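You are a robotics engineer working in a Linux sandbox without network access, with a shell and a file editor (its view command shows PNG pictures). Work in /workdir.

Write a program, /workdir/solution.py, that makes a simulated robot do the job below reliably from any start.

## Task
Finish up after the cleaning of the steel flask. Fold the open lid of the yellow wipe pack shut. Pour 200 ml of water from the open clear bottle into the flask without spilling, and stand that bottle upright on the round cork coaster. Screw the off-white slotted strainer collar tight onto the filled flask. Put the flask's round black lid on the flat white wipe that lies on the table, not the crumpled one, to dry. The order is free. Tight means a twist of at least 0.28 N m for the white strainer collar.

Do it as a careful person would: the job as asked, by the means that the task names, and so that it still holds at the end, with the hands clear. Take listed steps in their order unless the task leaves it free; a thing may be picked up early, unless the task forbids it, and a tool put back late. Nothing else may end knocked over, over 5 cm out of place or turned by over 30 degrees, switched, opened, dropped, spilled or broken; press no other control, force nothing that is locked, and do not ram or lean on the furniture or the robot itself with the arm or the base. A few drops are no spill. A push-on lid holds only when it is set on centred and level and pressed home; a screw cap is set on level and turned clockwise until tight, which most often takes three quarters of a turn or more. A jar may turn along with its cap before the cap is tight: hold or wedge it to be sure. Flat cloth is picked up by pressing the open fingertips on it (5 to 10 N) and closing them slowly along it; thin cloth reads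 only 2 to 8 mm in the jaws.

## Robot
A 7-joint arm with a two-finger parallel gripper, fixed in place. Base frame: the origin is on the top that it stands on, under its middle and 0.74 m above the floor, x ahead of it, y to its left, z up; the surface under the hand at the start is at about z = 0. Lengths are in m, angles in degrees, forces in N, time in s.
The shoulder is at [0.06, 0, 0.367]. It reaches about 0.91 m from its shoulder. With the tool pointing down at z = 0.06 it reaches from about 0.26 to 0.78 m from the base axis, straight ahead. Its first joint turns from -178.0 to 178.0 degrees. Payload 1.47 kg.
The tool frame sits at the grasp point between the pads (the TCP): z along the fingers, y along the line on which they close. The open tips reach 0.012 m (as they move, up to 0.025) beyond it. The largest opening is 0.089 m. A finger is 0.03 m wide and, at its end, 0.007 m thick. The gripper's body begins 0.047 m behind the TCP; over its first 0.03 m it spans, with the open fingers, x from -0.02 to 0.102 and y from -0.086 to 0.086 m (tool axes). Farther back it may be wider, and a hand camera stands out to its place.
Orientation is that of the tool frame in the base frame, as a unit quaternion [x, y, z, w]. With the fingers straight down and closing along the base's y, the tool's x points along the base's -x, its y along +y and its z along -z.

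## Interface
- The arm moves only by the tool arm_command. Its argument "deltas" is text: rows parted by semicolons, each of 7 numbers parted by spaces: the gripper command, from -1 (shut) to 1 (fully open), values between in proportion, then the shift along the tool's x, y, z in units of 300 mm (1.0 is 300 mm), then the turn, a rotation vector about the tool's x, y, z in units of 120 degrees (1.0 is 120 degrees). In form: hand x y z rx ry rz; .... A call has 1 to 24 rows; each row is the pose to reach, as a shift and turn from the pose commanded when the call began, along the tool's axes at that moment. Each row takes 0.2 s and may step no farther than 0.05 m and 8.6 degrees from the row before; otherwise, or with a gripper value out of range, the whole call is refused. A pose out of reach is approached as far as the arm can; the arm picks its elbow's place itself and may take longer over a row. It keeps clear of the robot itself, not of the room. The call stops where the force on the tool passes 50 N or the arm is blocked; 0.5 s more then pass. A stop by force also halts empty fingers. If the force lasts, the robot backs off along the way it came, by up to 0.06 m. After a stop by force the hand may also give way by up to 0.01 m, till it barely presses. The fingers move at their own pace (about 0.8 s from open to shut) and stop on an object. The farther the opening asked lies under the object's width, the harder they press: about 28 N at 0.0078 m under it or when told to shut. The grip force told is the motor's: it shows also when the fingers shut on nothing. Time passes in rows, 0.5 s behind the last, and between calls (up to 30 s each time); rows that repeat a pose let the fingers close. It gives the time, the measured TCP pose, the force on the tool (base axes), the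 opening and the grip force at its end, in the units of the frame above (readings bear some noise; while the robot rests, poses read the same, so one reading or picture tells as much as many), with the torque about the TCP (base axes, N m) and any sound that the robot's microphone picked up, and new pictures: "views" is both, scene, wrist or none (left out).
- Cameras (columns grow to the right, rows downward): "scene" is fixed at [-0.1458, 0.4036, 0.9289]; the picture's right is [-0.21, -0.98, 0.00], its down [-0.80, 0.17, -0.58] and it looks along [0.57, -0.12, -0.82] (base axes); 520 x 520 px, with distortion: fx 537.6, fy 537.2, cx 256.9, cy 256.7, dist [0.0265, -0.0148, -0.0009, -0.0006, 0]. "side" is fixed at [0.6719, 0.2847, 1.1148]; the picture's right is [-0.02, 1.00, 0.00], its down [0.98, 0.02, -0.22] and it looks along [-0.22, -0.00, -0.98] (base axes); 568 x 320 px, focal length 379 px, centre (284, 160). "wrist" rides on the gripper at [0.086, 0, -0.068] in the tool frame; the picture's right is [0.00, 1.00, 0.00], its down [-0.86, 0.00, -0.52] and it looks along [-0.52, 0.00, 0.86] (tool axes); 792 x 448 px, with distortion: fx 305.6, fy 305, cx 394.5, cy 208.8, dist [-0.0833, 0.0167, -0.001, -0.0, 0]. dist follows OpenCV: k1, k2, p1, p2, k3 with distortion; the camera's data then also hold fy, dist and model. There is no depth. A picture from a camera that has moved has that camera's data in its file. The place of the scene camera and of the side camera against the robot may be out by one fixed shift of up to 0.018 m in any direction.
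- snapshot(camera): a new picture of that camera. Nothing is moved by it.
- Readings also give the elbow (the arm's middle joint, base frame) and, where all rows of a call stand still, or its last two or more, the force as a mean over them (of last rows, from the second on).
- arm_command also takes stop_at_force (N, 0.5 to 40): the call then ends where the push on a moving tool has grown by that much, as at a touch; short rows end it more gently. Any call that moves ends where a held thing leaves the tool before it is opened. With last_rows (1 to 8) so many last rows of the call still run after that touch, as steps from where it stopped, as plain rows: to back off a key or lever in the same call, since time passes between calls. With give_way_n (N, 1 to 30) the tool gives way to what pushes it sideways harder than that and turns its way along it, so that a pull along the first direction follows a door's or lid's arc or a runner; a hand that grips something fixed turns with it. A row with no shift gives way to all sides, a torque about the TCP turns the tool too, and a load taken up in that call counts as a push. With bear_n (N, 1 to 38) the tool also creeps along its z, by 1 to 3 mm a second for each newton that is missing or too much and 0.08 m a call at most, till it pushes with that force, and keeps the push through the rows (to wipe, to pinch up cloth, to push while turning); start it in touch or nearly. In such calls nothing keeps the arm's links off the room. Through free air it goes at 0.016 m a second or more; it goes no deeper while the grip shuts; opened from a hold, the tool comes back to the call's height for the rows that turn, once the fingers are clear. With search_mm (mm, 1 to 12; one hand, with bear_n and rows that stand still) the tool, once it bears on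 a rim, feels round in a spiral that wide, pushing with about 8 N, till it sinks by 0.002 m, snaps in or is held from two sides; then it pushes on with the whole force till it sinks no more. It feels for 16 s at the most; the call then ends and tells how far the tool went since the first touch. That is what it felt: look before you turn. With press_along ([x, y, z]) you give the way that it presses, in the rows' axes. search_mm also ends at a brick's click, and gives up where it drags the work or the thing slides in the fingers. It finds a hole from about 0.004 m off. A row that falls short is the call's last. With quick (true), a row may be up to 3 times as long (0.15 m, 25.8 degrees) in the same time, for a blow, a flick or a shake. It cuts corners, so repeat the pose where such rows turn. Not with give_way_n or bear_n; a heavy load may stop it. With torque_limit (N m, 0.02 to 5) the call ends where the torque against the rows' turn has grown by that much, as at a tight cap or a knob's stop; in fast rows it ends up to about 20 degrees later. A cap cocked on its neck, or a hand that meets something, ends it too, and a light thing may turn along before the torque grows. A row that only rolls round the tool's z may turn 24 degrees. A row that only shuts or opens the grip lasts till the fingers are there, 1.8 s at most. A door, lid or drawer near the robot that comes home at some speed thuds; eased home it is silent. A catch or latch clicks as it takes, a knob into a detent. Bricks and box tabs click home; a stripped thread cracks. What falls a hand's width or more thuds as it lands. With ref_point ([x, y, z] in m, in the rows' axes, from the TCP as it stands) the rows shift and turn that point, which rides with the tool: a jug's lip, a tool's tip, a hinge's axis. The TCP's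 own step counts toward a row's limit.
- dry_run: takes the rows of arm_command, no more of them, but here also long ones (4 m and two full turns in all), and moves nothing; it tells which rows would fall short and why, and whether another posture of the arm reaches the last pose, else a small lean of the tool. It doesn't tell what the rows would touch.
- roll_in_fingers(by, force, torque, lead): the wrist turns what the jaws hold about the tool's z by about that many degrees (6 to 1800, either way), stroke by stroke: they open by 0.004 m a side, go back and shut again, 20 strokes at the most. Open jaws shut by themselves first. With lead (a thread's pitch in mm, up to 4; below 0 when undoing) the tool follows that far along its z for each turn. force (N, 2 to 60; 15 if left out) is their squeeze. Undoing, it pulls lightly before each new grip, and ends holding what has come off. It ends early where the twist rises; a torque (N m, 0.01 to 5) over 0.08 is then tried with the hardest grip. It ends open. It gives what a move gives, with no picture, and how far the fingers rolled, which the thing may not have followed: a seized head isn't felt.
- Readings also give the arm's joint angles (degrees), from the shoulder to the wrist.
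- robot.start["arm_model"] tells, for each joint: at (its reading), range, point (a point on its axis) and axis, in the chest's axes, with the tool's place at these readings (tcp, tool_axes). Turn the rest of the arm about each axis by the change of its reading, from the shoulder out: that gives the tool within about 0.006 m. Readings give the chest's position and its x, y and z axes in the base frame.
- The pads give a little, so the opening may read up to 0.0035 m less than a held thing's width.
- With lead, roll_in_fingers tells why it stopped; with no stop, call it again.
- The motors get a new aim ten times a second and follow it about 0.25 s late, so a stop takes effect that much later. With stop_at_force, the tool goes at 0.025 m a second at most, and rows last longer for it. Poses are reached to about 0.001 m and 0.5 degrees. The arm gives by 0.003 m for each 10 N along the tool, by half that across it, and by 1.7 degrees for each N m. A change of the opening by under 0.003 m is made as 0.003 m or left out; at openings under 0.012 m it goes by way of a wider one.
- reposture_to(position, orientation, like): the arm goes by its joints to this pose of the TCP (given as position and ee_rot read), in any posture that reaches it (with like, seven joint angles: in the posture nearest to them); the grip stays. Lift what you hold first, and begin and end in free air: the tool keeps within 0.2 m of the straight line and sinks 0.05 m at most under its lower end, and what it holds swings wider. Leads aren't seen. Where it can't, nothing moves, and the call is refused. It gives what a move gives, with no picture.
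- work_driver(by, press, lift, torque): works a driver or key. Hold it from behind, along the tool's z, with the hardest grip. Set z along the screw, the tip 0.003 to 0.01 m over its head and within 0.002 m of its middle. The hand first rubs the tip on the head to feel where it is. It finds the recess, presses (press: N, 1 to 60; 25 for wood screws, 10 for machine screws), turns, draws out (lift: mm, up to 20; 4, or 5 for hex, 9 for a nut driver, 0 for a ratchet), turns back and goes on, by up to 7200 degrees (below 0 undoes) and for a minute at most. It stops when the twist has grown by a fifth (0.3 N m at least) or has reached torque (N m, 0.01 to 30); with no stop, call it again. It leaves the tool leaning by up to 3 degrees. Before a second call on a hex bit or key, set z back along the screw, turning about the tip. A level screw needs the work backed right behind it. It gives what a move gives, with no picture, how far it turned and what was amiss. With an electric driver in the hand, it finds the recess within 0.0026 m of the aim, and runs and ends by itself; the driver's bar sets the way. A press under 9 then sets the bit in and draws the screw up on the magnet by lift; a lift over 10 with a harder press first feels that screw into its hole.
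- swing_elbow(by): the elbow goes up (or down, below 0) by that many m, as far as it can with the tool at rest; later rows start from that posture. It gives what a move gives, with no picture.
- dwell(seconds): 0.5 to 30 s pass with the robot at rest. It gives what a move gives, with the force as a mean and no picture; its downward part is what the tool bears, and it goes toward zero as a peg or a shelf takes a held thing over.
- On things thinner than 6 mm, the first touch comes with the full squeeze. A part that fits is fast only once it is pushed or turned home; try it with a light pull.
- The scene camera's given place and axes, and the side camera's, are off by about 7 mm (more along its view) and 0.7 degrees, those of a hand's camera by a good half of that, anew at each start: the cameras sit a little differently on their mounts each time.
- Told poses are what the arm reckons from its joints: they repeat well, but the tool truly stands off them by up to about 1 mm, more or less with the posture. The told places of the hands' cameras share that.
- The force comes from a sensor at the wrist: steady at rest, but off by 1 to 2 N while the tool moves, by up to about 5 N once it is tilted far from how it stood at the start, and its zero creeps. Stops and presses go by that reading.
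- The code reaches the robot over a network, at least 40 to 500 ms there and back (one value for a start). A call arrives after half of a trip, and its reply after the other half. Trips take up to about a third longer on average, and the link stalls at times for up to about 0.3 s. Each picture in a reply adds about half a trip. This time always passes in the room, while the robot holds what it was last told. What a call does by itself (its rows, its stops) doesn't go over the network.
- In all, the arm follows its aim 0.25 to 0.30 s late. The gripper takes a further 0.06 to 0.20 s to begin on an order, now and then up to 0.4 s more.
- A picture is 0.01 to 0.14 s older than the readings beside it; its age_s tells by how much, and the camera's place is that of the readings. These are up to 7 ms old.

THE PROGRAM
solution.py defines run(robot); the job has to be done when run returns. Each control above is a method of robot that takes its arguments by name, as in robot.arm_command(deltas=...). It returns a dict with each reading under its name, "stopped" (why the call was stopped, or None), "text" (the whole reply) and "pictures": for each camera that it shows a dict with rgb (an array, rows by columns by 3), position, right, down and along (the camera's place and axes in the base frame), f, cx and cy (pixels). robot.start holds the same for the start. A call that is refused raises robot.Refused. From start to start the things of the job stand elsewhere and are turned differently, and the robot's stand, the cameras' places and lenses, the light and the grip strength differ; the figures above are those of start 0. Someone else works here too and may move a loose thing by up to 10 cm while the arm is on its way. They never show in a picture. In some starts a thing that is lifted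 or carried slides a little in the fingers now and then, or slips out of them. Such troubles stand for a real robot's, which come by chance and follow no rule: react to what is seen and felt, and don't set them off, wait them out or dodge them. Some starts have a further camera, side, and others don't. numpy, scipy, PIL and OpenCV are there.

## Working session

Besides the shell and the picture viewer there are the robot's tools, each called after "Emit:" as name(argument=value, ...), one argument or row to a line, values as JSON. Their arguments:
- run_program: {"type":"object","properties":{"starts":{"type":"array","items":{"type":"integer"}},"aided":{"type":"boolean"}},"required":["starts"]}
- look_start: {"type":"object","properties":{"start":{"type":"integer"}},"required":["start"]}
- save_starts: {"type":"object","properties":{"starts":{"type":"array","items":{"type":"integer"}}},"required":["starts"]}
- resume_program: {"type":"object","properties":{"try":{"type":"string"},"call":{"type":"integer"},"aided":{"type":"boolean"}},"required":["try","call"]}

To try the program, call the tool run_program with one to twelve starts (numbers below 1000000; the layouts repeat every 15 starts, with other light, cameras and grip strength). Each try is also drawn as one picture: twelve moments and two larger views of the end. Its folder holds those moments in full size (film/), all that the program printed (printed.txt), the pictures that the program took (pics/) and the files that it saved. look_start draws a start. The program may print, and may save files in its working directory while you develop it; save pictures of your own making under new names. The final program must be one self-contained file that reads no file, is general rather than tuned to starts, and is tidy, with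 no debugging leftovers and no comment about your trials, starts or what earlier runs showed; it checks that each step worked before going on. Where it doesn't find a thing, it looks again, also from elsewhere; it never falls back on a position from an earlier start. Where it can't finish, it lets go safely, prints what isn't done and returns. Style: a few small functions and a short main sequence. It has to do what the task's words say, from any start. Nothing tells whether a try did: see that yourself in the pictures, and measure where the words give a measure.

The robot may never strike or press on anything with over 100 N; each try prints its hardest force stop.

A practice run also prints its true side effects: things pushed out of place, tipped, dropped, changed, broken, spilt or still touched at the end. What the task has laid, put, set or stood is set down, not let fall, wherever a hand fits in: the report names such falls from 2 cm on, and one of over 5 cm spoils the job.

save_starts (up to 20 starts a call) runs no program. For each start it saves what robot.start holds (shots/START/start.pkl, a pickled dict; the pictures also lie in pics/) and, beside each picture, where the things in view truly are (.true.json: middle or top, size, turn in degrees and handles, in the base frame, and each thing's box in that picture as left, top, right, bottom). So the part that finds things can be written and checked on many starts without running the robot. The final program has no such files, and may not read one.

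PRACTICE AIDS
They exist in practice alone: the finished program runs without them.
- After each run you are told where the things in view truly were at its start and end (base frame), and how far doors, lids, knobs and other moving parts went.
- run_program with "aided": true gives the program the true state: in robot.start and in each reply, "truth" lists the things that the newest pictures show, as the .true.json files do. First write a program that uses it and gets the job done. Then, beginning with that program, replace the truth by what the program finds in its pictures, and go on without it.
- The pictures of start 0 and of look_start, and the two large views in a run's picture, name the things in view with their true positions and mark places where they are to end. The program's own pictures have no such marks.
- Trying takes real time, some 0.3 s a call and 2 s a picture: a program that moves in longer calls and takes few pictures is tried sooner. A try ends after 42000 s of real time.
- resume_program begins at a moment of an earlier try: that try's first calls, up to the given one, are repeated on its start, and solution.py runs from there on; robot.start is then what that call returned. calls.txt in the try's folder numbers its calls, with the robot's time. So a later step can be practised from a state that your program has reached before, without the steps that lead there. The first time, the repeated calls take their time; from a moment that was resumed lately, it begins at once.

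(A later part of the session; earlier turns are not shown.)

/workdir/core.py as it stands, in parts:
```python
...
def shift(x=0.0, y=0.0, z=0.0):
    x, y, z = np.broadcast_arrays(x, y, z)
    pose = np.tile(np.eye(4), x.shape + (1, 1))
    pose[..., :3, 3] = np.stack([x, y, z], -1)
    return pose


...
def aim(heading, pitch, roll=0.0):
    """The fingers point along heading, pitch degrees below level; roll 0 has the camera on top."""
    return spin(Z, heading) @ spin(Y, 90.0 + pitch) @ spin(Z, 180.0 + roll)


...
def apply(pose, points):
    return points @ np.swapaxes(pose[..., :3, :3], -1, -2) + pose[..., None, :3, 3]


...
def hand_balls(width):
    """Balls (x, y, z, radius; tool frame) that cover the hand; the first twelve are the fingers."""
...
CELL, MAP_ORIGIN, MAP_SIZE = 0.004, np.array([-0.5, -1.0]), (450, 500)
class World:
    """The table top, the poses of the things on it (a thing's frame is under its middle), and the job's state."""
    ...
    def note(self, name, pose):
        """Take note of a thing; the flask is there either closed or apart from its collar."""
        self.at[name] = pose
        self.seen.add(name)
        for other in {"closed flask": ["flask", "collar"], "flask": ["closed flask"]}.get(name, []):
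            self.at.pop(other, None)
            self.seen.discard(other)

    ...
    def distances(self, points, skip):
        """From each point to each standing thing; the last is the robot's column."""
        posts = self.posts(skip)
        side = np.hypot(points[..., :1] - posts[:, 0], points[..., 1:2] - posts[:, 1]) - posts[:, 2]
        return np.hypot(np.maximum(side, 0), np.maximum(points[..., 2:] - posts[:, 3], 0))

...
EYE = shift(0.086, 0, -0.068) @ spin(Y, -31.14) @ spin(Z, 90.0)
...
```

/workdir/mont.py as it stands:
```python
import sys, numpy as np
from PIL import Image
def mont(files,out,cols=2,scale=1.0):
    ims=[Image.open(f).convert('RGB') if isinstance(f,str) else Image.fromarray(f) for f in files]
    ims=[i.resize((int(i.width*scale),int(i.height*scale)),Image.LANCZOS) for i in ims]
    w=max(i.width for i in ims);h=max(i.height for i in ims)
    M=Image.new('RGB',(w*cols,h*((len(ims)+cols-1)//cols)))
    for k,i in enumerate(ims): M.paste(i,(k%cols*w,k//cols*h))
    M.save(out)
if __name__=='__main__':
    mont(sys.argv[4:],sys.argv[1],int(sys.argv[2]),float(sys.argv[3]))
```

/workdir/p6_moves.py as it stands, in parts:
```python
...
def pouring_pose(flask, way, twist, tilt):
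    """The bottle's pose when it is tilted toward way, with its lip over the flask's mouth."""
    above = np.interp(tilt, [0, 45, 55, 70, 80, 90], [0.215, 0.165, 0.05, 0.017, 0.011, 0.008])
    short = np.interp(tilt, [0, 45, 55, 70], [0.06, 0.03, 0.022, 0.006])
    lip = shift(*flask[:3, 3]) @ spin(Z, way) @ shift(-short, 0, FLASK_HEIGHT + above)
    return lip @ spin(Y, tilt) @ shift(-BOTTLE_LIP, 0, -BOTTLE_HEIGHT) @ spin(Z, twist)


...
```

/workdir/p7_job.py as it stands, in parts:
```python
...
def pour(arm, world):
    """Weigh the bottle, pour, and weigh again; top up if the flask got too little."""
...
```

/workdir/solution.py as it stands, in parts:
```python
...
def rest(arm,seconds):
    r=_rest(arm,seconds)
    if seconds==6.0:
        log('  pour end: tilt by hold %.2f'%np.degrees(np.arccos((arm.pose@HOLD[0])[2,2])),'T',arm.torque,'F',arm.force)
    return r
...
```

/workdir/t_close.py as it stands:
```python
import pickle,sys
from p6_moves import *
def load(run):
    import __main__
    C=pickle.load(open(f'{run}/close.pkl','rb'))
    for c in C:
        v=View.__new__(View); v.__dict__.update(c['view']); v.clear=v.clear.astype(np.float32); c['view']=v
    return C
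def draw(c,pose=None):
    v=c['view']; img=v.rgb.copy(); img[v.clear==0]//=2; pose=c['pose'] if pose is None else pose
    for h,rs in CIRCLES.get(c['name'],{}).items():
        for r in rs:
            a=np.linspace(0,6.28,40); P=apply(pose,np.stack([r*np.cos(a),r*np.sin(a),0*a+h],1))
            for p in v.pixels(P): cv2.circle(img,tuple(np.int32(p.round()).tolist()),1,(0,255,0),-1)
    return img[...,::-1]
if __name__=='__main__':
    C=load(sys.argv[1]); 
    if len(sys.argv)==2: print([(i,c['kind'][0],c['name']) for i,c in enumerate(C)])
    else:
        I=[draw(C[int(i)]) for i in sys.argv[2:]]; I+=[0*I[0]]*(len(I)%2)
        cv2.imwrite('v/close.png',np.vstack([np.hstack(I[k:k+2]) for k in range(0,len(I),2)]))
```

Emit:
run_program(
  starts=[60,54,46,68,71,73,65,70],
  aided=true,
)

```text
start 60: the program ran to its end; ended at 546 s after 406 calls; force stops 0; side effects: spilled 190 ml or g; something was spilt; picture: runs/029_start60/film.png
truly, at the start (base frame, m): wipe pack lid middle [0.571, 0.49, 0.075], turned to 115.0 degrees (shut 0.0, open 150.0); water bottle middle [0.62, 0.131, 0.09], turned 135.0 degrees; steel flask middle [0.519, 0.188, 0.107], turned -4.0 degrees; coaster middle [0.198, 0.331, 0.003], turned 127.0 degrees; black flask lid middle [0.686, 0.304, 0.013], turned 135.0 degrees; folded wipe middle [0.769, 0.155, 0.001], its own corners [[0.769, 0.065, 0.0], [0.677, 0.202, 0.0], [0.734, 0.228, 0.0], [0.77, 0.072, 0.001]], 63% lying open; blue bottle cap middle [0.428, 0.123, 0.159], turned 135.0 degrees; steel cup middle [0.363, 0.394, 0.026], turned 135.0 degrees; frosted bottle middle [0.428, 0.123, 0.082], turned 135.0 degrees
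truly, at the end (base frame, m): wipe pack lid middle [0.571, 0.49, 0.075], turned to 115.0 degrees (shut 0.0, open 150.0); water bottle middle [0.621, 0.137, 0.09], turned 138.0 degrees; steel flask middle [0.519, 0.188, 0.107], turned -4.0 degrees; coaster middle [0.198, 0.331, 0.003], turned 127.0 degrees; black flask lid middle [0.686, 0.304, 0.013], turned 135.0 degrees; folded wipe middle [0.769, 0.155, 0.0], its own corners [[0.769, 0.065, 0.0], [0.677, 0.202, 0.0], [0.734, 0.228, 0.0], [0.77, 0.072, 0.001]], 63% lying open; blue bottle cap middle [0.428, 0.123, 0.159], turned 135.0 degrees; frosted bottle middle [0.428, 0.123, 0.082], turned 135.0 degrees; flat remote power key middle [0.622, 0.017, 0.014], slid to -0.0 (shut 0.0, open 0.001); flat remote number three key middle [0.633, 0.009, 0.014], slid to -0.0 (shut 0.0, open 0.001); rounded remote control middle [0.631, -0.03, 0.025], turned 150.0 degrees; flat remote number six key middle [0.642, 0.002, 0.014], slid to -0.0 (shut 0.0, open 0.001); flat remote number nine key middle [0.652, -0.006, 0.014], slid to -0.0 (shut 0.0, open 0.001); battery cover middle [0.672, -0.054, 0.033], turned 150.0 degrees; flat remote brighter key middle [0.661, -0.013, 0.014], slid to -0.0 (shut 0.0, open 0.001); flat remote control middle [0.677, -0.043, 0.007], turned 143.0 degrees
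truly, parts that move: wipe pack lid turns from 0 (shut) to 150 (open) degrees: 115 at the start, 115 to 115 on the way, 115 at the end; flat remote number three key slides from 0 (shut) to 1 (open) mm: -0 at the start, -0 to -0 on the way, -0 at the end; flat remote brighter key slides from 0 (shut) to 1 (open) mm: -0 at the start, -0 to -0 on the way, -0 at the end; flat remote power key slides from 0 (shut) to 1 (open) mm: -0 at the start, -0 to -0 on the way, -0 at the end; flat remote number six key slides from 0 (shut) to 1 (open) mm: -0 at the start, -0 to -0 on the way, -0 at the end; flat remote number nine key slides from 0 (shut) to 1 (open) mm: -0 at the start, -0 to -0 on the way, -0 at the end
poured 196.1 of 333.6

start 54: the program ran to its end; ended at 521 s after 406 calls; force stops 0; side effects: spilled 190 ml or g; something was spilt; picture: runs/029_start54/film.png
truly, at the start (base frame, m): wipe pack lid middle [0.49, -0.56, 0.345], turned to 115.0 degrees (shut 0.0, open 150.0); water bottle middle [0.441, -0.202, 0.36], turned -45.0 degrees; steel flask middle [0.533, -0.261, 0.377], turned -158.0 degrees; coaster middle [0.888, -0.234, 0.273], turned -49.0 degrees; black flask lid middle [0.396, -0.336, 0.283], turned -94.0 degrees; folded wipe middle [0.292, -0.226, 0.271], its own corners [[0.292, -0.135, 0.27], [0.383, -0.272, 0.27], [0.327, -0.298, 0.27], [0.291, -0.142, 0.271]], 63% lying open; used toothpick middle [0.28, -0.354, 0.271], turned -69.0 degrees
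truly, at the end (base frame, m): wipe pack lid middle [0.49, -0.56, 0.345], turned to 115.0 degrees (shut 0.0, open 150.0); water bottle middle [0.439, -0.198, 0.36], turned -40.0 degrees; steel flask middle [0.533, -0.261, 0.377], turned -158.0 degrees; coaster middle [0.888, -0.234, 0.273], turned -49.0 degrees; black flask lid middle [0.396, -0.336, 0.283], turned -94.0 degrees; folded wipe middle [0.292, -0.226, 0.27], its own corners [[0.292, -0.135, 0.27], [0.383, -0.272, 0.27], [0.327, -0.298, 0.27], [0.291, -0.142, 0.271]], 63% lying open; blue bottle cap middle [0.633, -0.193, 0.429], turned -45.0 degrees; flat remote power key middle [0.439, -0.088, 0.284], slid to -0.0 (shut 0.0, open 0.001); flat remote number three key middle [0.428, -0.079, 0.284], slid to -0.0 (shut 0.0, open 0.001); rounded remote control middle [0.429, -0.04, 0.295], turned -30.0 degrees; flat remote number six key middle [0.418, -0.072, 0.284], slid to -0.0 (shut 0.0, open 0.001); battery cover middle [0.388, -0.017, 0.303], turned -30.0 degrees; flat remote number nine key middle [0.409, -0.065, 0.284], slid to -0.0 (shut 0.0, open 0.001); flat remote brighter key middle [0.399, -0.058, 0.284], slid to -0.0 (shut 0.0, open 0.001); frosted bottle middle [0.633, -0.193, 0.352], turned -45.0 degrees; flat remote control middle [0.383, -0.027, 0.277], turned -37.0 degrees
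truly, parts that move: wipe pack lid turns from 0 (shut) to 150 (open) degrees: 115 at the start, 115 to 115 on the way, 115 at the end; flat remote power key slides from 0 (shut) to 1 (open) mm: -0 at the start, -0 to -0 on the way, -0 at the end; flat remote number three key slides from 0 (shut) to 1 (open) mm: -0 at the start, -0 to -0 on the way, -0 at the end; flat remote number six key slides from 0 (shut) to 1 (open) mm: -0 at the start, -0 to -0 on the way, -0 at the end; flat remote number nine key slides from 0 (shut) to 1 (open) mm: -0 at the start, -0 to -0 on the way, -0 at the end; flat remote brighter key slides from 0 (shut) to 1 (open) mm: -0 at the start, -0 to -0 on the way, -0 at the end
poured 196.9 of 330.8

start 46: the program ran to its end; ended at 585 s after 409 calls; force stops 0; side effects: spilled 173 ml or g; spilled 17 ml, which were soaked up; something was spilt; picture: runs/029_start46/film.png
truly, at the start (base frame, m): wipe pack lid middle [0.693, 0.1, 0.345], turned to 115.0 degrees (shut 0.0, open 150.0); water bottle middle [0.353, 0.308, 0.36], turned 17.0 degrees; steel flask middle [0.504, 0.287, 0.377], turned 118.0 degrees; coaster middle [0.656, 0.474, 0.273], turned 71.0 degrees; black flask lid middle [0.465, 0.18, 0.283], turned -158.0 degrees; folded wipe middle [0.316, 0.196, 0.271], its own corners [[0.252, 0.261, 0.27], [0.414, 0.228, 0.27], [0.392, 0.17, 0.27], [0.256, 0.255, 0.271]], 63% lying open; battery cover middle [0.236, 0.413, 0.303], turned 15.0 degrees; flat remote back key middle [0.185, 0.394, 0.284], slid to -0.0 (shut 0.0, open 0.001); flat remote mute key middle [0.197, 0.395, 0.284], slid to -0.0 (shut 0.0, open 0.001); flat remote volume down key middle [0.183, 0.408, 0.284], slid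 to -0.0 (shut 0.0, open 0.001); flat remote control middle [0.24, 0.401, 0.277], turned 8.0 degrees; rounded remote control middle [0.282, 0.425, 0.295], turned 15.0 degrees
truly, at the end (base frame, m): wipe pack lid middle [0.693, 0.1, 0.345], turned to 115.0 degrees (shut 0.0, open 150.0); water bottle middle [0.355, 0.306, 0.36], turned 15.0 degrees; steel flask middle [0.504, 0.287, 0.377], turned 118.0 degrees; coaster middle [0.656, 0.474, 0.273], turned 71.0 degrees; black flask lid middle [0.465, 0.18, 0.283], turned -158.0 degrees; folded wipe middle [0.316, 0.196, 0.27], its own corners [[0.252, 0.261, 0.27], [0.414, 0.228, 0.27], [0.392, 0.17, 0.27], [0.256, 0.255, 0.271]], 63% lying open; battery cover middle [0.236, 0.413, 0.303], turned 15.0 degrees; rounded remote control middle [0.282, 0.425, 0.295], turned 15.0 degrees; flat remote brighter key middle [0.273, 0.391, 0.284], slid to -0.0 (shut 0.0, open 0.001); flat remote number nine key middle [0.285, 0.393, 0.284], slid to -0.0 (shut 0.0, open 0.001); flat remote number six key middle [0.297, 0.395, 0.284], slid to -0.0 (shut 0.0, open 0.001); flat remote number three key middle [0.309, 0.396, 0.284], slid to -0.0 (shut 0.0, open 0.001); blue bottle cap middle [0.534, 0.461, 0.429], turned 0.0 degrees; flat remote power key middle [0.323, 0.398, 0.284], slid to -0.0 (shut 0.0, open 0.001); flat remote control middle [0.24, 0.401, 0.277], turned 8.0 degrees; frosted bottle middle [0.534, 0.461, 0.352], turned 0.0 degrees
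truly, parts that move: wipe pack lid turns from 0 (shut) to 150 (open) degrees: 115 at the start, 115 to 115 on the way, 115 at the end; flat remote back key slides from 0 (shut) to 1 (open) mm: -0 at the start, -0 to -0 on the way, -0 at the end; flat remote mute key slides from 0 (shut) to 1 (open) mm: -0 at the start, -0 to -0 on the way, -0 at the end; flat remote volume down key slides from 0 (shut) to 1 (open) mm: -0 at the start, -0 to -0 on the way, -0 at the end; flat remote channel up key slides from 0 (shut) to 1 (open) mm: -0 at the start, -0 to -0 on the way, -0 at the end; flat remote channel down key slides from 0 (shut) to 1 (open) mm: -0 at the start, -0 to -0 on the way, -0 at the end; flat remote brighter key slides from 0 (shut) to 1 (open) mm: -0 at the start, -0 to -0 on the way, -0 at the end; flat remote number nine key slides from 0 (shut) to 1 (open) mm: -0 at the start, -0 to -0 on the way, -0 at the end
poured 204.2 of 324.9

start 68: the program ran to its end; ended at 684 s after 408 calls; force stops 0; side effects: spilled 209 ml or g; something was spilt; picture: runs/029_start68/film.png
truly, at the start (base frame, m): wipe pack lid middle [0.693, 0.1, 0.345], turned to 115.0 degrees (shut 0.0, open 150.0); water bottle middle [0.435, 0.315, 0.36], turned -179.0 degrees; steel flask middle [0.665, 0.411, 0.377], turned 172.0 degrees; coaster middle [0.808, 0.434, 0.273], turned 77.0 degrees; black flask lid middle [0.506, 0.155, 0.283], turned 94.0 degrees; folded wipe middle [0.316, 0.196, 0.271], its own corners [[0.252, 0.261, 0.27], [0.414, 0.228, 0.27], [0.392, 0.17, 0.27], [0.256, 0.255, 0.271]], 63% lying open; battery cover middle [0.236, 0.413, 0.303], turned 15.0 degrees
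truly, at the end (base frame, m): wipe pack lid middle [0.693, 0.1, 0.345], turned to 115.0 degrees (shut 0.0, open 150.0); water bottle middle [0.447, 0.309, 0.36], turned -179.0 degrees; steel flask middle [0.665, 0.411, 0.377], turned 172.0 degrees; coaster middle [0.808, 0.434, 0.273], turned 77.0 degrees; black flask lid middle [0.506, 0.155, 0.283], turned 94.0 degrees; folded wipe middle [0.316, 0.196, 0.271], its own corners [[0.252, 0.261, 0.27], [0.414, 0.228, 0.27], [0.392, 0.17, 0.27], [0.256, 0.255, 0.271]], 63% lying open; blue bottle cap middle [0.534, 0.461, 0.429], turned 0.0 degrees; flat remote power key middle [0.323, 0.398, 0.284], slid to -0.0 (shut 0.0, open 0.001); rounded remote control middle [0.282, 0.425, 0.295], turned 15.0 degrees; frosted bottle middle [0.534, 0.461, 0.352], turned 0.0 degrees; battery cover middle [0.236, 0.413, 0.303], turned 15.0 degrees; flat remote control middle [0.24, 0.401, 0.277], turned 8.0 degrees; white strainer collar middle [0.61, 0.33, 0.289], turned 0.0 degrees; white bottle cap middle [0.45, 0.57, 0.279], turned 0.0 degrees; used toothpick middle [0.398, 0.097, 0.271], turned -24.0 degrees
truly, parts that move: wipe pack lid turns from 0 (shut) to 150 (open) degrees: 115 at the start, 115 to 115 on the way, 115 at the end; flat remote number six key slides from 0 (shut) to 1 (open) mm: -0 at the start, -0 to -0 on the way, -0 at the end; flat remote number three key slides from 0 (shut) to 1 (open) mm: -0 at the start, -0 to -0 on the way, -0 at the end; flat remote number nine key slides from 0 (shut) to 1 (open) mm: -0 at the start, -0 to -0 on the way, -0 at the end; flat remote brighter key slides from 0 (shut) to 1 (open) mm: -0 at the start, -0 to -0 on the way, -0 at the end; flat remote power key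 slides from 0 (shut) to 1 (open) mm: -0 at the start, -0 to -0 on the way, -0 at the end
poured 212.0 of 354.9

start 71: the program ran to its end; ended at 526 s after 404 calls; force stops 0; side effects: spilled 148 ml or g; something was spilt; picture: runs/029_start71/film.png
truly, at the start (base frame, m): wipe pack lid middle [0.571, 0.419, 0.075], turned to 115.0 degrees (shut 0.0, open 150.0); water bottle middle [0.504, -0.012, 0.09], turned 137.0 degrees; steel flask middle [0.556, 0.165, 0.107], turned -161.0 degrees; coaster middle [0.145, 0.342, 0.003], turned -129.0 degrees; black flask lid middle [0.67, 0.235, 0.013], turned -75.0 degrees; folded wipe middle [0.769, 0.085, 0.001], its own corners [[0.769, -0.006, 0.0], [0.677, 0.131, 0.0], [0.734, 0.157, 0.0], [0.77, 0.001, 0.001]], 63% lying open; blue bottle cap middle [0.428, 0.052, 0.159], turned 135.0 degrees; frosted bottle middle [0.428, 0.052, 0.082], turned 135.0 degrees; white bottle cap middle [0.41, -0.085, 0.009], turned 135.0 degrees
truly, at the end (base frame, m): wipe pack lid middle [0.571, 0.419, 0.075], turned to 115.0 degrees (shut 0.0, open 150.0); water bottle middle [0.513, 0.004, 0.09], turned 139.0 degrees; steel flask middle [0.556, 0.165, 0.107], turned -161.0 degrees; coaster middle [0.145, 0.342, 0.003], turned -129.0 degrees; black flask lid middle [0.67, 0.235, 0.013], turned -75.0 degrees; folded wipe middle [0.769, 0.085, 0.0], its own corners [[0.769, -0.006, 0.0], [0.677, 0.131, 0.0], [0.734, 0.157, 0.0], [0.77, 0.001, 0.001]], 63% lying open; blue bottle cap middle [0.428, 0.052, 0.159], turned 135.0 degrees; frosted bottle middle [0.428, 0.052, 0.082], turned 135.0 degrees; white bottle cap middle [0.41, -0.085, 0.009], turned 135.0 degrees; rounded remote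 control middle [0.631, -0.101, 0.025], turned 150.0 degrees; battery cover middle [0.672, -0.125, 0.033], turned 150.0 degrees; flat remote control middle [0.677, -0.114, 0.007], turned 143.0 degrees; white strainer collar middle [0.467, 0.198, 0.019], turned 135.0 degrees; toothpick tray middle [0.286, -0.124, 0.005], turned 155.0 degrees
truly, parts that move: wipe pack lid turns from 0 (shut) to 150 (open) degrees: 115 at the start, 115 to 115 on the way, 115 at the end; flat remote power key slides from 0 (shut) to 1 (open) mm: -0 at the start, -0 to -0 on the way, -0 at the end; flat remote number three key slides from 0 (shut) to 1 (open) mm: -0 at the start, -0 to -0 on the way, -0 at the end; flat remote number six key slides from 0 (shut) to 1 (open) mm: -0 at the start, -0 to -0 on the way, -0 at the end; flat remote number nine key slides from 0 (shut) to 1 (open) mm: -0 at the start, -0 to -0 on the way, -0 at the end; flat remote brighter key slides from 0 (shut) to 1 (open) mm: -0 at the start, -0 to -0 on the way, -0 at the end
poured 157.3 of 379.8

start 73: the program ran to its end; ended at 526 s after 407 calls; force stops 0; side effects: spilled 177 ml or g; spilled 17 ml, which were soaked up; something was spilt; picture: runs/029_start73/film.png
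truly, at the start (base frame, m): wipe pack lid middle [0.535, 0.454, 0.075], turned to 115.0 degrees (shut 0.0, open 150.0); water bottle middle [0.468, 0.143, 0.09], turned 111.0 degrees; steel flask middle [0.557, 0.204, 0.107], turned -129.0 degrees; coaster middle [0.033, 0.301, 0.003], turned -112.0 degrees; black flask lid middle [0.644, 0.274, 0.013], turned 140.0 degrees; folded wipe middle [0.734, 0.12, 0.001], its own corners [[0.734, 0.029, 0.0], [0.642, 0.166, 0.0], [0.698, 0.192, 0.0], [0.735, 0.036, 0.001]], 63% lying open; blue bottle cap middle [0.392, 0.087, 0.159], turned 135.0 degrees
truly, at the end (base frame, m): wipe pack lid middle [0.535, 0.454, 0.075], turned to 115.0 degrees (shut 0.0, open 150.0); water bottle middle [0.469, 0.139, 0.09], turned 116.0 degrees; steel flask middle [0.557, 0.204, 0.107], turned -129.0 degrees; coaster middle [0.033, 0.301, 0.003], turned -112.0 degrees; black flask lid middle [0.644, 0.274, 0.013], turned 140.0 degrees; folded wipe middle [0.734, 0.12, 0.0], its own corners [[0.734, 0.029, 0.0], [0.642, 0.166, 0.0], [0.698, 0.192, 0.0], [0.735, 0.036, 0.001]], 63% lying open; blue bottle cap middle [0.392, 0.087, 0.159], turned 135.0 degrees; frosted bottle middle [0.392, 0.087, 0.082], turned 135.0 degrees; white strainer collar middle [0.431, 0.233, 0.019], turned 135.0 degrees; steel cup middle [0.327, 0.359, 0.026], turned 135.0 degrees; white bottle cap middle [0.375, -0.05, 0.009], turned 135.0 degrees; fresh wipe middle [0.576, 0.437, 0.024], its own corners [[0.576, 0.361, 0.023], [0.63, 0.49, 0.023], [0.595, 0.505, 0.024], [0.541, 0.376, 0.024]], 42% lying open; wet wipe pack middle [0.572, 0.439, 0.026], turned 67.0 degrees; rounded remote control middle [0.596, -0.066, 0.025], turned 150.0 degrees
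truly, parts that move: wipe pack lid turns from 0 (shut) to 150 (open) degrees: 115 at the start, 115 to 115 on the way, 115 at the end; flat remote number three key slides from 0 (shut) to 1 (open) mm: -0 at the start, -0 to -0 on the way, -0 at the end; flat remote number six key slides from 0 (shut) to 1 (open) mm: -0 at the start, -0 to -0 on the way, -0 at the end; flat remote number nine key slides from 0 (shut) to 1 (open) mm: -0 at the start, -0 to -0 on the way, -0 at the end; flat remote brighter key slides from 0 (shut) to 1 (open) mm: -0 at the start, -0 to -0 on the way, -0 at the end; flat remote power key slides from 0 (shut) to 1 (open) mm: -0 at the start, -0 to -0 on the way, -0 at the end
poured 195.3 of 349.6

start 65: the program ran to its end; ended at 577 s after 406 calls; force stops 0; side effects: spilled 193 ml or g; something was spilt; picture: runs/029_start65/film.png
truly, at the start (base frame, m): wipe pack lid middle [0.571, 0.49, 0.075], turned to 115.0 degrees (shut 0.0, open 150.0); water bottle middle [0.572, 0.136, 0.09], turned 40.0 degrees; steel flask middle [0.581, 0.252, 0.107], turned -127.0 degrees; coaster middle [0.044, 0.287, 0.003], turned 39.0 degrees; black flask lid middle [0.686, 0.304, 0.013], turned 135.0 degrees; folded wipe middle [0.769, 0.155, 0.001], its own corners [[0.769, 0.065, 0.0], [0.677, 0.202, 0.0], [0.734, 0.228, 0.0], [0.77, 0.072, 0.001]], 63% lying open
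truly, at the end (base frame, m): wipe pack lid middle [0.571, 0.49, 0.075], turned to 115.1 degrees (shut 0.0, open 150.0); water bottle middle [0.572, 0.139, 0.09], turned 27.0 degrees; steel flask middle [0.581, 0.252, 0.107], turned -127.0 degrees; coaster middle [0.044, 0.287, 0.003], turned 39.0 degrees; black flask lid middle [0.686, 0.304, 0.013], turned 135.0 degrees; folded wipe middle [0.769, 0.155, 0.0], its own corners [[0.769, 0.065, 0.0], [0.677, 0.202, 0.0], [0.734, 0.228, 0.0], [0.77, 0.072, 0.001]], 63% lying open; blue bottle cap middle [0.428, 0.123, 0.159], turned 135.0 degrees; frosted bottle middle [0.428, 0.123, 0.082], turned 135.0 degrees; white bottle cap middle [0.41, -0.014, 0.009], turned 135.0 degrees; white strainer collar middle [0.467, 0.269, 0.019], turned 135.0 degrees; rounded remote control middle [0.631, -0.03, 0.025], turned 150.0 degrees; toothpick tray middle [0.286, -0.053, 0.005], turned 155.0 degrees; battery cover middle [0.672, -0.054, 0.033], turned 150.0 degrees; steel cup middle [0.363, 0.394, 0.026], turned 135.0 degrees; flat remote control middle [0.677, -0.043, 0.007], turned 143.0 degrees
truly, parts that move: wipe pack lid turns from 0 (shut) to 150 (open) degrees: 115 at the start, 115 to 115.1 on the way, 115.1 at the end; flat remote power key slides from 0 (shut) to 1 (open) mm: -0 at the start, -0 to -0 on the way, -0 at the end; flat remote number six key slides from 0 (shut) to 1 (open) mm: -0 at the start, -0 to -0 on the way, -0 at the end; flat remote number nine key slides from 0 (shut) to 1 (open) mm: -0 at the start, -0 to -0 on the way, -0 at the end; flat remote brighter key slides from 0 (shut) to 1 (open) mm: -0 at the start, -0 to -0 on the way, -0 at the end; flat remote number three key slides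 from 0 (shut) to 1 (open) mm: -0 at the start, -0 to -0 on the way, -0 at the end
poured 208.5 of 358.7

start 70: the program ran to its end; ended at 667 s after 408 calls; force stops 0; side effects: spilled 197 ml or g; something was spilt; picture: runs/029_start70/film.png
truly, at the start (base frame, m): wipe pack lid middle [0.693, 0.1, 0.345], turned to 115.0 degrees (shut 0.0, open 150.0); water bottle middle [0.404, 0.319, 0.36], turned 0.0 degrees; steel flask middle [0.506, 0.341, 0.377], turned 168.0 degrees; coaster middle [0.73, 0.444, 0.273], turned 147.0 degrees; black flask lid middle [0.48, 0.15, 0.283], turned 0.0 degrees; folded wipe middle [0.316, 0.196, 0.271], its own corners [[0.252, 0.261, 0.27], [0.414, 0.228, 0.27], [0.392, 0.17, 0.27], [0.256, 0.255, 0.271]], 63% lying open; used toothpick middle [0.398, 0.097, 0.271], turned -24.0 degrees
truly, at the end (base frame, m): wipe pack lid middle [0.693, 0.1, 0.345], turned to 115.1 degrees (shut 0.0, open 150.0); water bottle middle [0.409, 0.318, 0.36], turned -4.0 degrees; steel flask middle [0.506, 0.341, 0.377], turned 168.0 degrees; coaster middle [0.73, 0.444, 0.273], turned 147.0 degrees; black flask lid middle [0.48, 0.15, 0.283], turned 0.0 degrees; folded wipe middle [0.316, 0.196, 0.27], its own corners [[0.252, 0.261, 0.27], [0.414, 0.228, 0.27], [0.392, 0.17, 0.27], [0.256, 0.255, 0.271]], 63% lying open; battery cover middle [0.236, 0.413, 0.303], turned 15.0 degrees; flat remote number nine key middle [0.285, 0.393, 0.284], slid to -0.0 (shut 0.0, open 0.001); flat remote number six key middle [0.297, 0.395, 0.284], slid to -0.0 (shut 0.0, open 0.001); flat remote number three key middle [0.309, 0.396, 0.284], slid to -0.0 (shut 0.0, open 0.001); flat remote power key middle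 [0.323, 0.398, 0.284], slid to -0.0 (shut 0.0, open 0.001); rounded remote control middle [0.282, 0.425, 0.295], turned 15.0 degrees; flat remote control middle [0.24, 0.401, 0.277], turned 8.0 degrees; blue bottle cap middle [0.534, 0.461, 0.429], turned 0.0 degrees; used toothpick middle [0.398, 0.097, 0.271], turned -24.0 degrees; frosted bottle middle [0.534, 0.461, 0.352], turned 0.0 degrees
truly, parts that move: wipe pack lid turns from 0 (shut) to 150 (open) degrees: 115 at the start, 115 to 115.1 on the way, 115.1 at the end; flat remote number three key slides from 0 (shut) to 1 (open) mm: -0 at the start, -0 to -0 on the way, -0 at the end; flat remote number six key slides from 0 (shut) to 1 (open) mm: -0 at the start, -0 to -0 on the way, -0 at the end; flat remote power key slides from 0 (shut) to 1 (open) mm: -0 at the start, -0 to -0 on the way, -0 at the end; flat remote number nine key slides from 0 (shut) to 1 (open) mm: -0 at the start, -0 to -0 on the way, -0 at the end; flat remote brighter key slides from 0 (shut) to 1 (open) mm: -0 at the start, -0 to -0 on the way, -0 at the end
poured 197.3 of 314.9
```

```bash
cd /workdir
for s in 60 54 46 68 71 73 65 70; do echo "== $s"; grep "elbow\|WEIGHT\|TIP\|pour end\|slide bottle\|back\|reply" runs/029_start$s/log.txt | awk '{ $1="";$2=""; printf "%s;", $0}' | sed 's/  */ /g; s/slide bottle//g; s/WEIGHT/W/g; s/TIP from [0-9.]* to//g; s/pour end: tilt by hold/END/g; s/ back//g; s/\[0\.[0-9]*, 0\.[0-9]*\]//g' | cut -c1-900; echo; done
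```

```text
== 60
 elbow [41.1, -3.6, 5.8, 99.7, 0.3, 83.8, -133.2] -> [ 41. -4. 6. 100. 0. 84. -133.]; W 331.5; W 335.8;  133.6 tilt 91.72 twist 64;  foot [ 0.6 0.7 -1.1] top [ 3.2 0.7 -1.1] swing 0.9 score 0.45 tilt 45.63;  foot [ 0.1 0.2 -0.1] top [ 0.1 0.2 -0.1] swing -0.0 score 0.44 tilt 77.11; END 91.33 by plan 90.96 T [ 0.03 -0.13 -0.09] 91; 91.33 91 ; 91.33 91 ; 90.54 90 ; 90.54 90 ; 90.39 90 ; 89.83 89 ; 89.83 89 ; 89.80 89 ; W 139.2; W 135.9;

== 54
 elbow [-50.7, -12.6, -1.2, 63.4, -0.4, 129.1, 127.9] -> [-51. -13. -1. 63. -0. 129. 128.]; W 328.3; W 333.2;  130.8 tilt 91.94 twist -64;  foot [ 8.3 -0.7 0.2] top [ 9.5 -0.7 0.2] swing 0.4 score 0.45 tilt 44.93;  foot [ 0.4 -0. -0.7] top [-0.1 -0. -0.7] swing -0.2 score 0.48 tilt 77.34; END 92.17 by plan 92.07 T [-0.01 -0.03 0.01] 92; 92.17 92 ; 91.45 91 ; 91.65 92 ; 91.28 91 ; 91.28 91 ; 90.82 91 ; 90.82 91 ; 90.82 91 ; W 134.1; W 133.6;

== 46
 elbow [64.4, -9.3, 6.7, 60.2, 1.4, 129.1, -108.2] -> [ 64. -9. 7. 60. 1. 129. -108.]; W 321.0; W 328.8;  124.9 tilt 92.39 twist -64;  foot [ 3.2 -0.2 -0.6] top [ 2.4 -0.2 -0.6] swing -0.2 score 0.45 tilt 44.51;  foot [ 0.1 -0. -0.1] top [-0.1 -0. -0.1] swing -0.1 score 0.43 tilt 77.69; END 92.50 by plan 92.64 T [-0.05 0. 0.03] 93; 92.50 93 ; 92.07 92 ; 92.06 92 ; 91.72 92 ; 91.37 91 ; 91.37 92 ; 90.86 91 ; 90.86 91 ; W 117.2; W 124.2;

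== 68
 elbow [31.5, -13.7, 8.5, 64.4, 2.6, 129.2, -138.6] -> [ 32. -14. 8. 64. 3. 129. -139.]; W 358.9; W 350.9;  154.9 tilt 90.08 twist -72;  foot [ 2.1 -0.4 -7.6] top [ 1.5 -0.4 -7.6] swing -0.2 score 0.46 tilt 44.76;  foot [ 0. -0.2 -0.3] top [-0.3 -0.2 -0.3] swing -0.1 score 0.47 tilt 75.48; END 90.24 by plan 90.34 T [ 0.02 -0.06 -0.01] 90; 90.24 90 ; 89.76 90 ; 89.39 89 ; 89.39 89 ; 89.39 89 ; 89.24 89 ; 88.86 89 ; 88.86 89 ; W 138.4; W 147.3;

== 71
 elbow [-93.1, -46.0, 44.9, 118.2, 30.8, 96.9, 125.7] -> [-32. -26. 8. 120. 3. 86. 155.]; W 379.9; W 379.8;  179.8 tilt 88.51 twist 62;  foot [ 7.8 -0.1 -10.7] top [ -2.6 -0.1 -11. ] swing -3.3 score 0.41 tilt 43.65;  foot [ 7.5 0.4 -0.5] top [-3.3 0.4 -0.8] swing -3.4 score 0.42 tilt 72.27; END 88.49 by plan 91.66 T [-0.03 -0.28 -0.05] 85; 88.49 85 ; 87.97 85 ; 87.84 85 ; 87.63 84 ; 87.63 84 ; 87.05 84 ; 87.14 84 ; 86.90 84 ; W 225.2; W 219.9;

== 73
 elbow [46.5, -23.7, 6.0, 104.8, 2.4, 98.8, -127.7] -> [ 46. -24. 6. 105. 2. 99. -128.]; W 353.3; W 346.0;  149.6 tilt 90.49 twist -64;  foot [-0.8 -0.4 -0.3] top [ 4.5 -0.4 -0.4] swing 1.7 score 0.42 tilt 45.74;  foot [-0.1 -0.1 -0.2] top [-0.2 -0.1 -0.2] swing -0.0 score 0.41 tilt 75.93; END 90.41 by plan 89.69 T [ 0.08 -0.08 0.03] 90; 90.41 90 ; 89.91 90 ; 89.84 90 ; 89.77 90 ; 89.09 89 ; 89.05 89 ; 89.33 89 ; 88.82 89 ; W 155.2; W 153.5;

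== 65
 elbow [54.3, 6.5, 5.9, 81.5, -0.7, 92.0, -119.9] -> [ 54. 6. 6. 82. -1. 92. -120.]; W 357.5; W 359.9;  158.7 tilt 89.83 twist 63;  foot [ 1.6 0.9 -3.4] top [ 2.6 0.9 -3.4] swing 0.3 score 0.48 tilt 44.81;  foot [ 0.2 0.2 -0.4] top [-0.2 0.2 -0.4] swing -0.1 score 0.47 tilt 75.45; END 90.27 by plan 90.18 T [-0.05 -0.06 0.11] 90; 90.27 90 ; 89.45 89 ; 89.45 89 ; 89.69 89 ; 89.29 89 ; 89.39 89 ; 88.67 88 ; 88.60 88 ; W 147.7; W 152.7;

== 70
 elbow [63.6, -15.9, -18.2, 65.3, -6.4, 129.7, -138.1] -> [ 64. -16. -18. 65. -6. 130. -138.]; W 315.0; W 314.8;  114.9 tilt 93.16 twist -71;  foot [ 1. -1. -1.7] top [ 2.3 -1. -1.7] swing 0.4 score 0.46 tilt 45.27;  foot [-0. -0.2 -0.7] top [ 0. -0.2 -0.7] swing 0.0 score 0.45 tilt 78.23; END 92.84 by plan 92.71 T [ 0.01 -0.12 -0.02] 93; 92.84 93 ; 92.84 93 ; 92.19 92 ; 92.19 92 ; 91.45 91 ; 91.52 92 ; 91.32 91 ; 91.45 91 ; W 120.9; W 114.2;
```

```bash
cd /workdir
cat > t_geo.py <<'E'
from p6_moves import *
import sys
W=World(0.0); W.note('flask',shift(0.5,0,0)); W.to_clutter=np.ones(MAP_SIZE)
for h in (.105,.097,.09):
  for pitch in (10,16,24,31):
    pose=shift(z=h)@aim(0.,pitch)@shift(z=-.006); hold=np.linalg.inv(pose)
    cam=(pose@EYE); v=np.array([0,0,.179])-cam[:3,3]; loc=cam[:3,:3].T@v
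    hb=hand_balls(.066); c=apply(pose,hb[:,:3]); 
    neck=np.hypot(np.maximum(0,np.hypot(c[:,0],c[:,1])-.018),np.maximum(0,c[:,2]-.179))-hb[:,3]
    out=[]
    for tw in (62,70,78,86):
        fr=[]
        for t in (45,50,55,62,70,80,90,98):
            p=pouring_pose(W['flask'],0.,tw,t)@hold
            fr.append((W.distances(apply(p,hb[:,:3]),())[:,:2].min(1)-hb[:,3]).min())
        out.append('%d: %.0f@%d'%(tw,min(fr)*1e3,(45,50,55,62,70,80,90,98)[np.argmin(fr)]))
    print(h,pitch,'top in view at %.0f deg up'%np.degrees(np.arctan2(-loc[1],loc[2])),'cam-neck %.0f'%(neck[19]*1e3),'floor %.0f'%((c[:,2]-hb[:,3]).min()*1e3),out)
E
python3 t_geo.py; ls runs/029_start71/pics | tail -24 | tr '\n' ' '; cat t_held.py | head -40
```

```text
0.105 10 top in view at 19 deg up cam-neck 26 floor 53 ['62: 137@90', '70: 133@90', '78: 128@90', '86: 121@70']
0.105 16 top in view at 16 deg up cam-neck 21 floor 63 ['62: 120@90', '70: 116@90', '78: 111@90', '86: 106@80']
0.105 24 top in view at 8 deg up cam-neck 17 floor 77 ['62: 98@90', '70: 93@90', '78: 88@90', '86: 84@90']
0.105 31 top in view at -1 deg up cam-neck 16 floor 88 ['62: 77@98', '70: 72@98', '78: 67@98', '86: 63@98']
0.097 10 top in view at 26 deg up cam-neck 23 floor 45 ['62: 130@90', '70: 126@90', '78: 122@70', '86: 115@70']
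0.097 16 top in view at 23 deg up cam-neck 16 floor 55 ['62: 114@90', '70: 109@90', '78: 105@90', '86: 99@70']
0.097 24 top in view at 16 deg up cam-neck 10 floor 69 ['62: 91@90', '70: 87@90', '78: 82@90', '86: 78@90']
0.097 31 top in view at 5 deg up cam-neck 8 floor 80 ['62: 71@98', '70: 67@98', '78: 62@90', '86: 57@90']
0.09 10 top in view at 33 deg up cam-neck 21 floor 38 ['62: 125@90', '70: 120@90', '78: 116@70', '86: 109@70']
0.09 16 top in view at 31 deg up cam-neck 13 floor 48 ['62: 108@90', '70: 104@90', '78: 99@90', '86: 94@70']
0.09 24 top in view at 24 deg up cam-neck 4 floor 62 ['62: 86@90', '70: 81@90', '78: 77@90', '86: 72@90']
0.09 31 top in view at 12 deg up cam-neck 1 floor 73 ['62: 67@90', '70: 62@90', '78: 57@90', '86: 52@90']
069_wrist.json 069_wrist.png 245_wrist.json 245_wrist.png 250_wrist.json 250_wrist.png 256_wrist.json 256_wrist.png 258_wrist.json 258_wrist.png 260_wrist.json 260_wrist.png 262_wrist.json 262_wrist.png 264_wrist.json 264_wrist.png 266_wrist.json 266_wrist.png 268_wrist.json 268_wrist.png 271_wrist.json 271_wrist.png 273_wrist.json 273_wrist.png import sys,glob,time
from t_close import *
np.set_printoptions(suppress=True,precision=1,linewidth=200)
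def sl(a,b,name):
    h=shift(z=.105 if name=='bottle' else 0); d=np.linalg.inv(a@h)@b@h; return np.append(d[:3,3]*1e3,np.degrees(np.arcsin(d[0,2])))
for name in sys.argv[2:]:
  for run in sorted(glob.glob(f'runs/{sys.argv[1]}_start*')):
    for c in load(run):
        if c['kind']=='slide' and c['name']==name:
            t=time.time(); p,s=find_held(c['view'],name,c['pose']); t=time.time()-t; o=[]
            for k in range(4):
                x=RNG.uniform(-1,1,4)*[.01,.001,.012,7]; g=shift(z=.1 if name=='bottle' else .02)
                q,s2=find_held(c['view'],name,p@g@shift(*x[:3])@spin(Y,x[3])@np.linalg.inv(g)); o.append(np.abs(sl(p,q,name)).max())
            print(run[-2:],name,sl(c['pose'],p,name),'%.2f'%s,np.array(o),'%.1fs'%t,flush=True)
```

```bash
cd /workdir && sed -i 's/tw,t)@hold/tw,t)@pose/' t_geo.py && python3 t_geo.py; python3 mont.py v/a.png 3 0.6 runs/029_start71/pics/245_wrist.png runs/029_start71/pics/250_wrist.png runs/029_start71/pics/256_wrist.png $(ls runs/029_start60/pics/*wrist.png | tail -11 | head -3) $(ls runs/029_start68/pics/*wrist.png | tail -11 | head -3)
```

```text
0.105 10 top in view at 19 deg up cam-neck 26 floor 53 ['62: 23@70', '70: 22@70', '78: 21@70', '86: 20@70']
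0.105 16 top in view at 16 deg up cam-neck 21 floor 63 ['62: 23@70', '70: 22@70', '78: 19@98', '86: 14@98']
0.105 24 top in view at 8 deg up cam-neck 17 floor 77 ['62: 17@98', '70: 14@98', '78: 10@98', '86: 6@98']
0.105 31 top in view at -1 deg up cam-neck 16 floor 88 ['62: 9@98', '70: 6@98', '78: 4@98', '86: 1@98']
0.097 10 top in view at 26 deg up cam-neck 23 floor 45 ['62: 30@70', '70: 29@70', '78: 25@98', '86: 20@98']
0.097 16 top in view at 23 deg up cam-neck 16 floor 55 ['62: 26@98', '70: 22@98', '78: 17@98', '86: 13@98']
0.097 24 top in view at 16 deg up cam-neck 10 floor 69 ['62: 16@98', '70: 12@98', '78: 8@98', '86: 4@98']
0.097 31 top in view at 5 deg up cam-neck 8 floor 80 ['62: 7@98', '70: 4@98', '78: 2@98', '86: -1@98']
0.09 10 top in view at 33 deg up cam-neck 21 floor 38 ['62: 35@98', '70: 30@98', '78: 25@98', '86: 20@98']
0.09 16 top in view at 31 deg up cam-neck 13 floor 48 ['62: 26@98', '70: 21@98', '78: 17@98', '86: 12@98']
0.09 24 top in view at 24 deg up cam-neck 4 floor 62 ['62: 15@98', '70: 11@98', '78: 7@98', '86: 3@98']
0.09 31 top in view at 12 deg up cam-neck 1 floor 73 ['62: 7@98', '70: 4@98', '78: 1@98', '86: -2@98']
```

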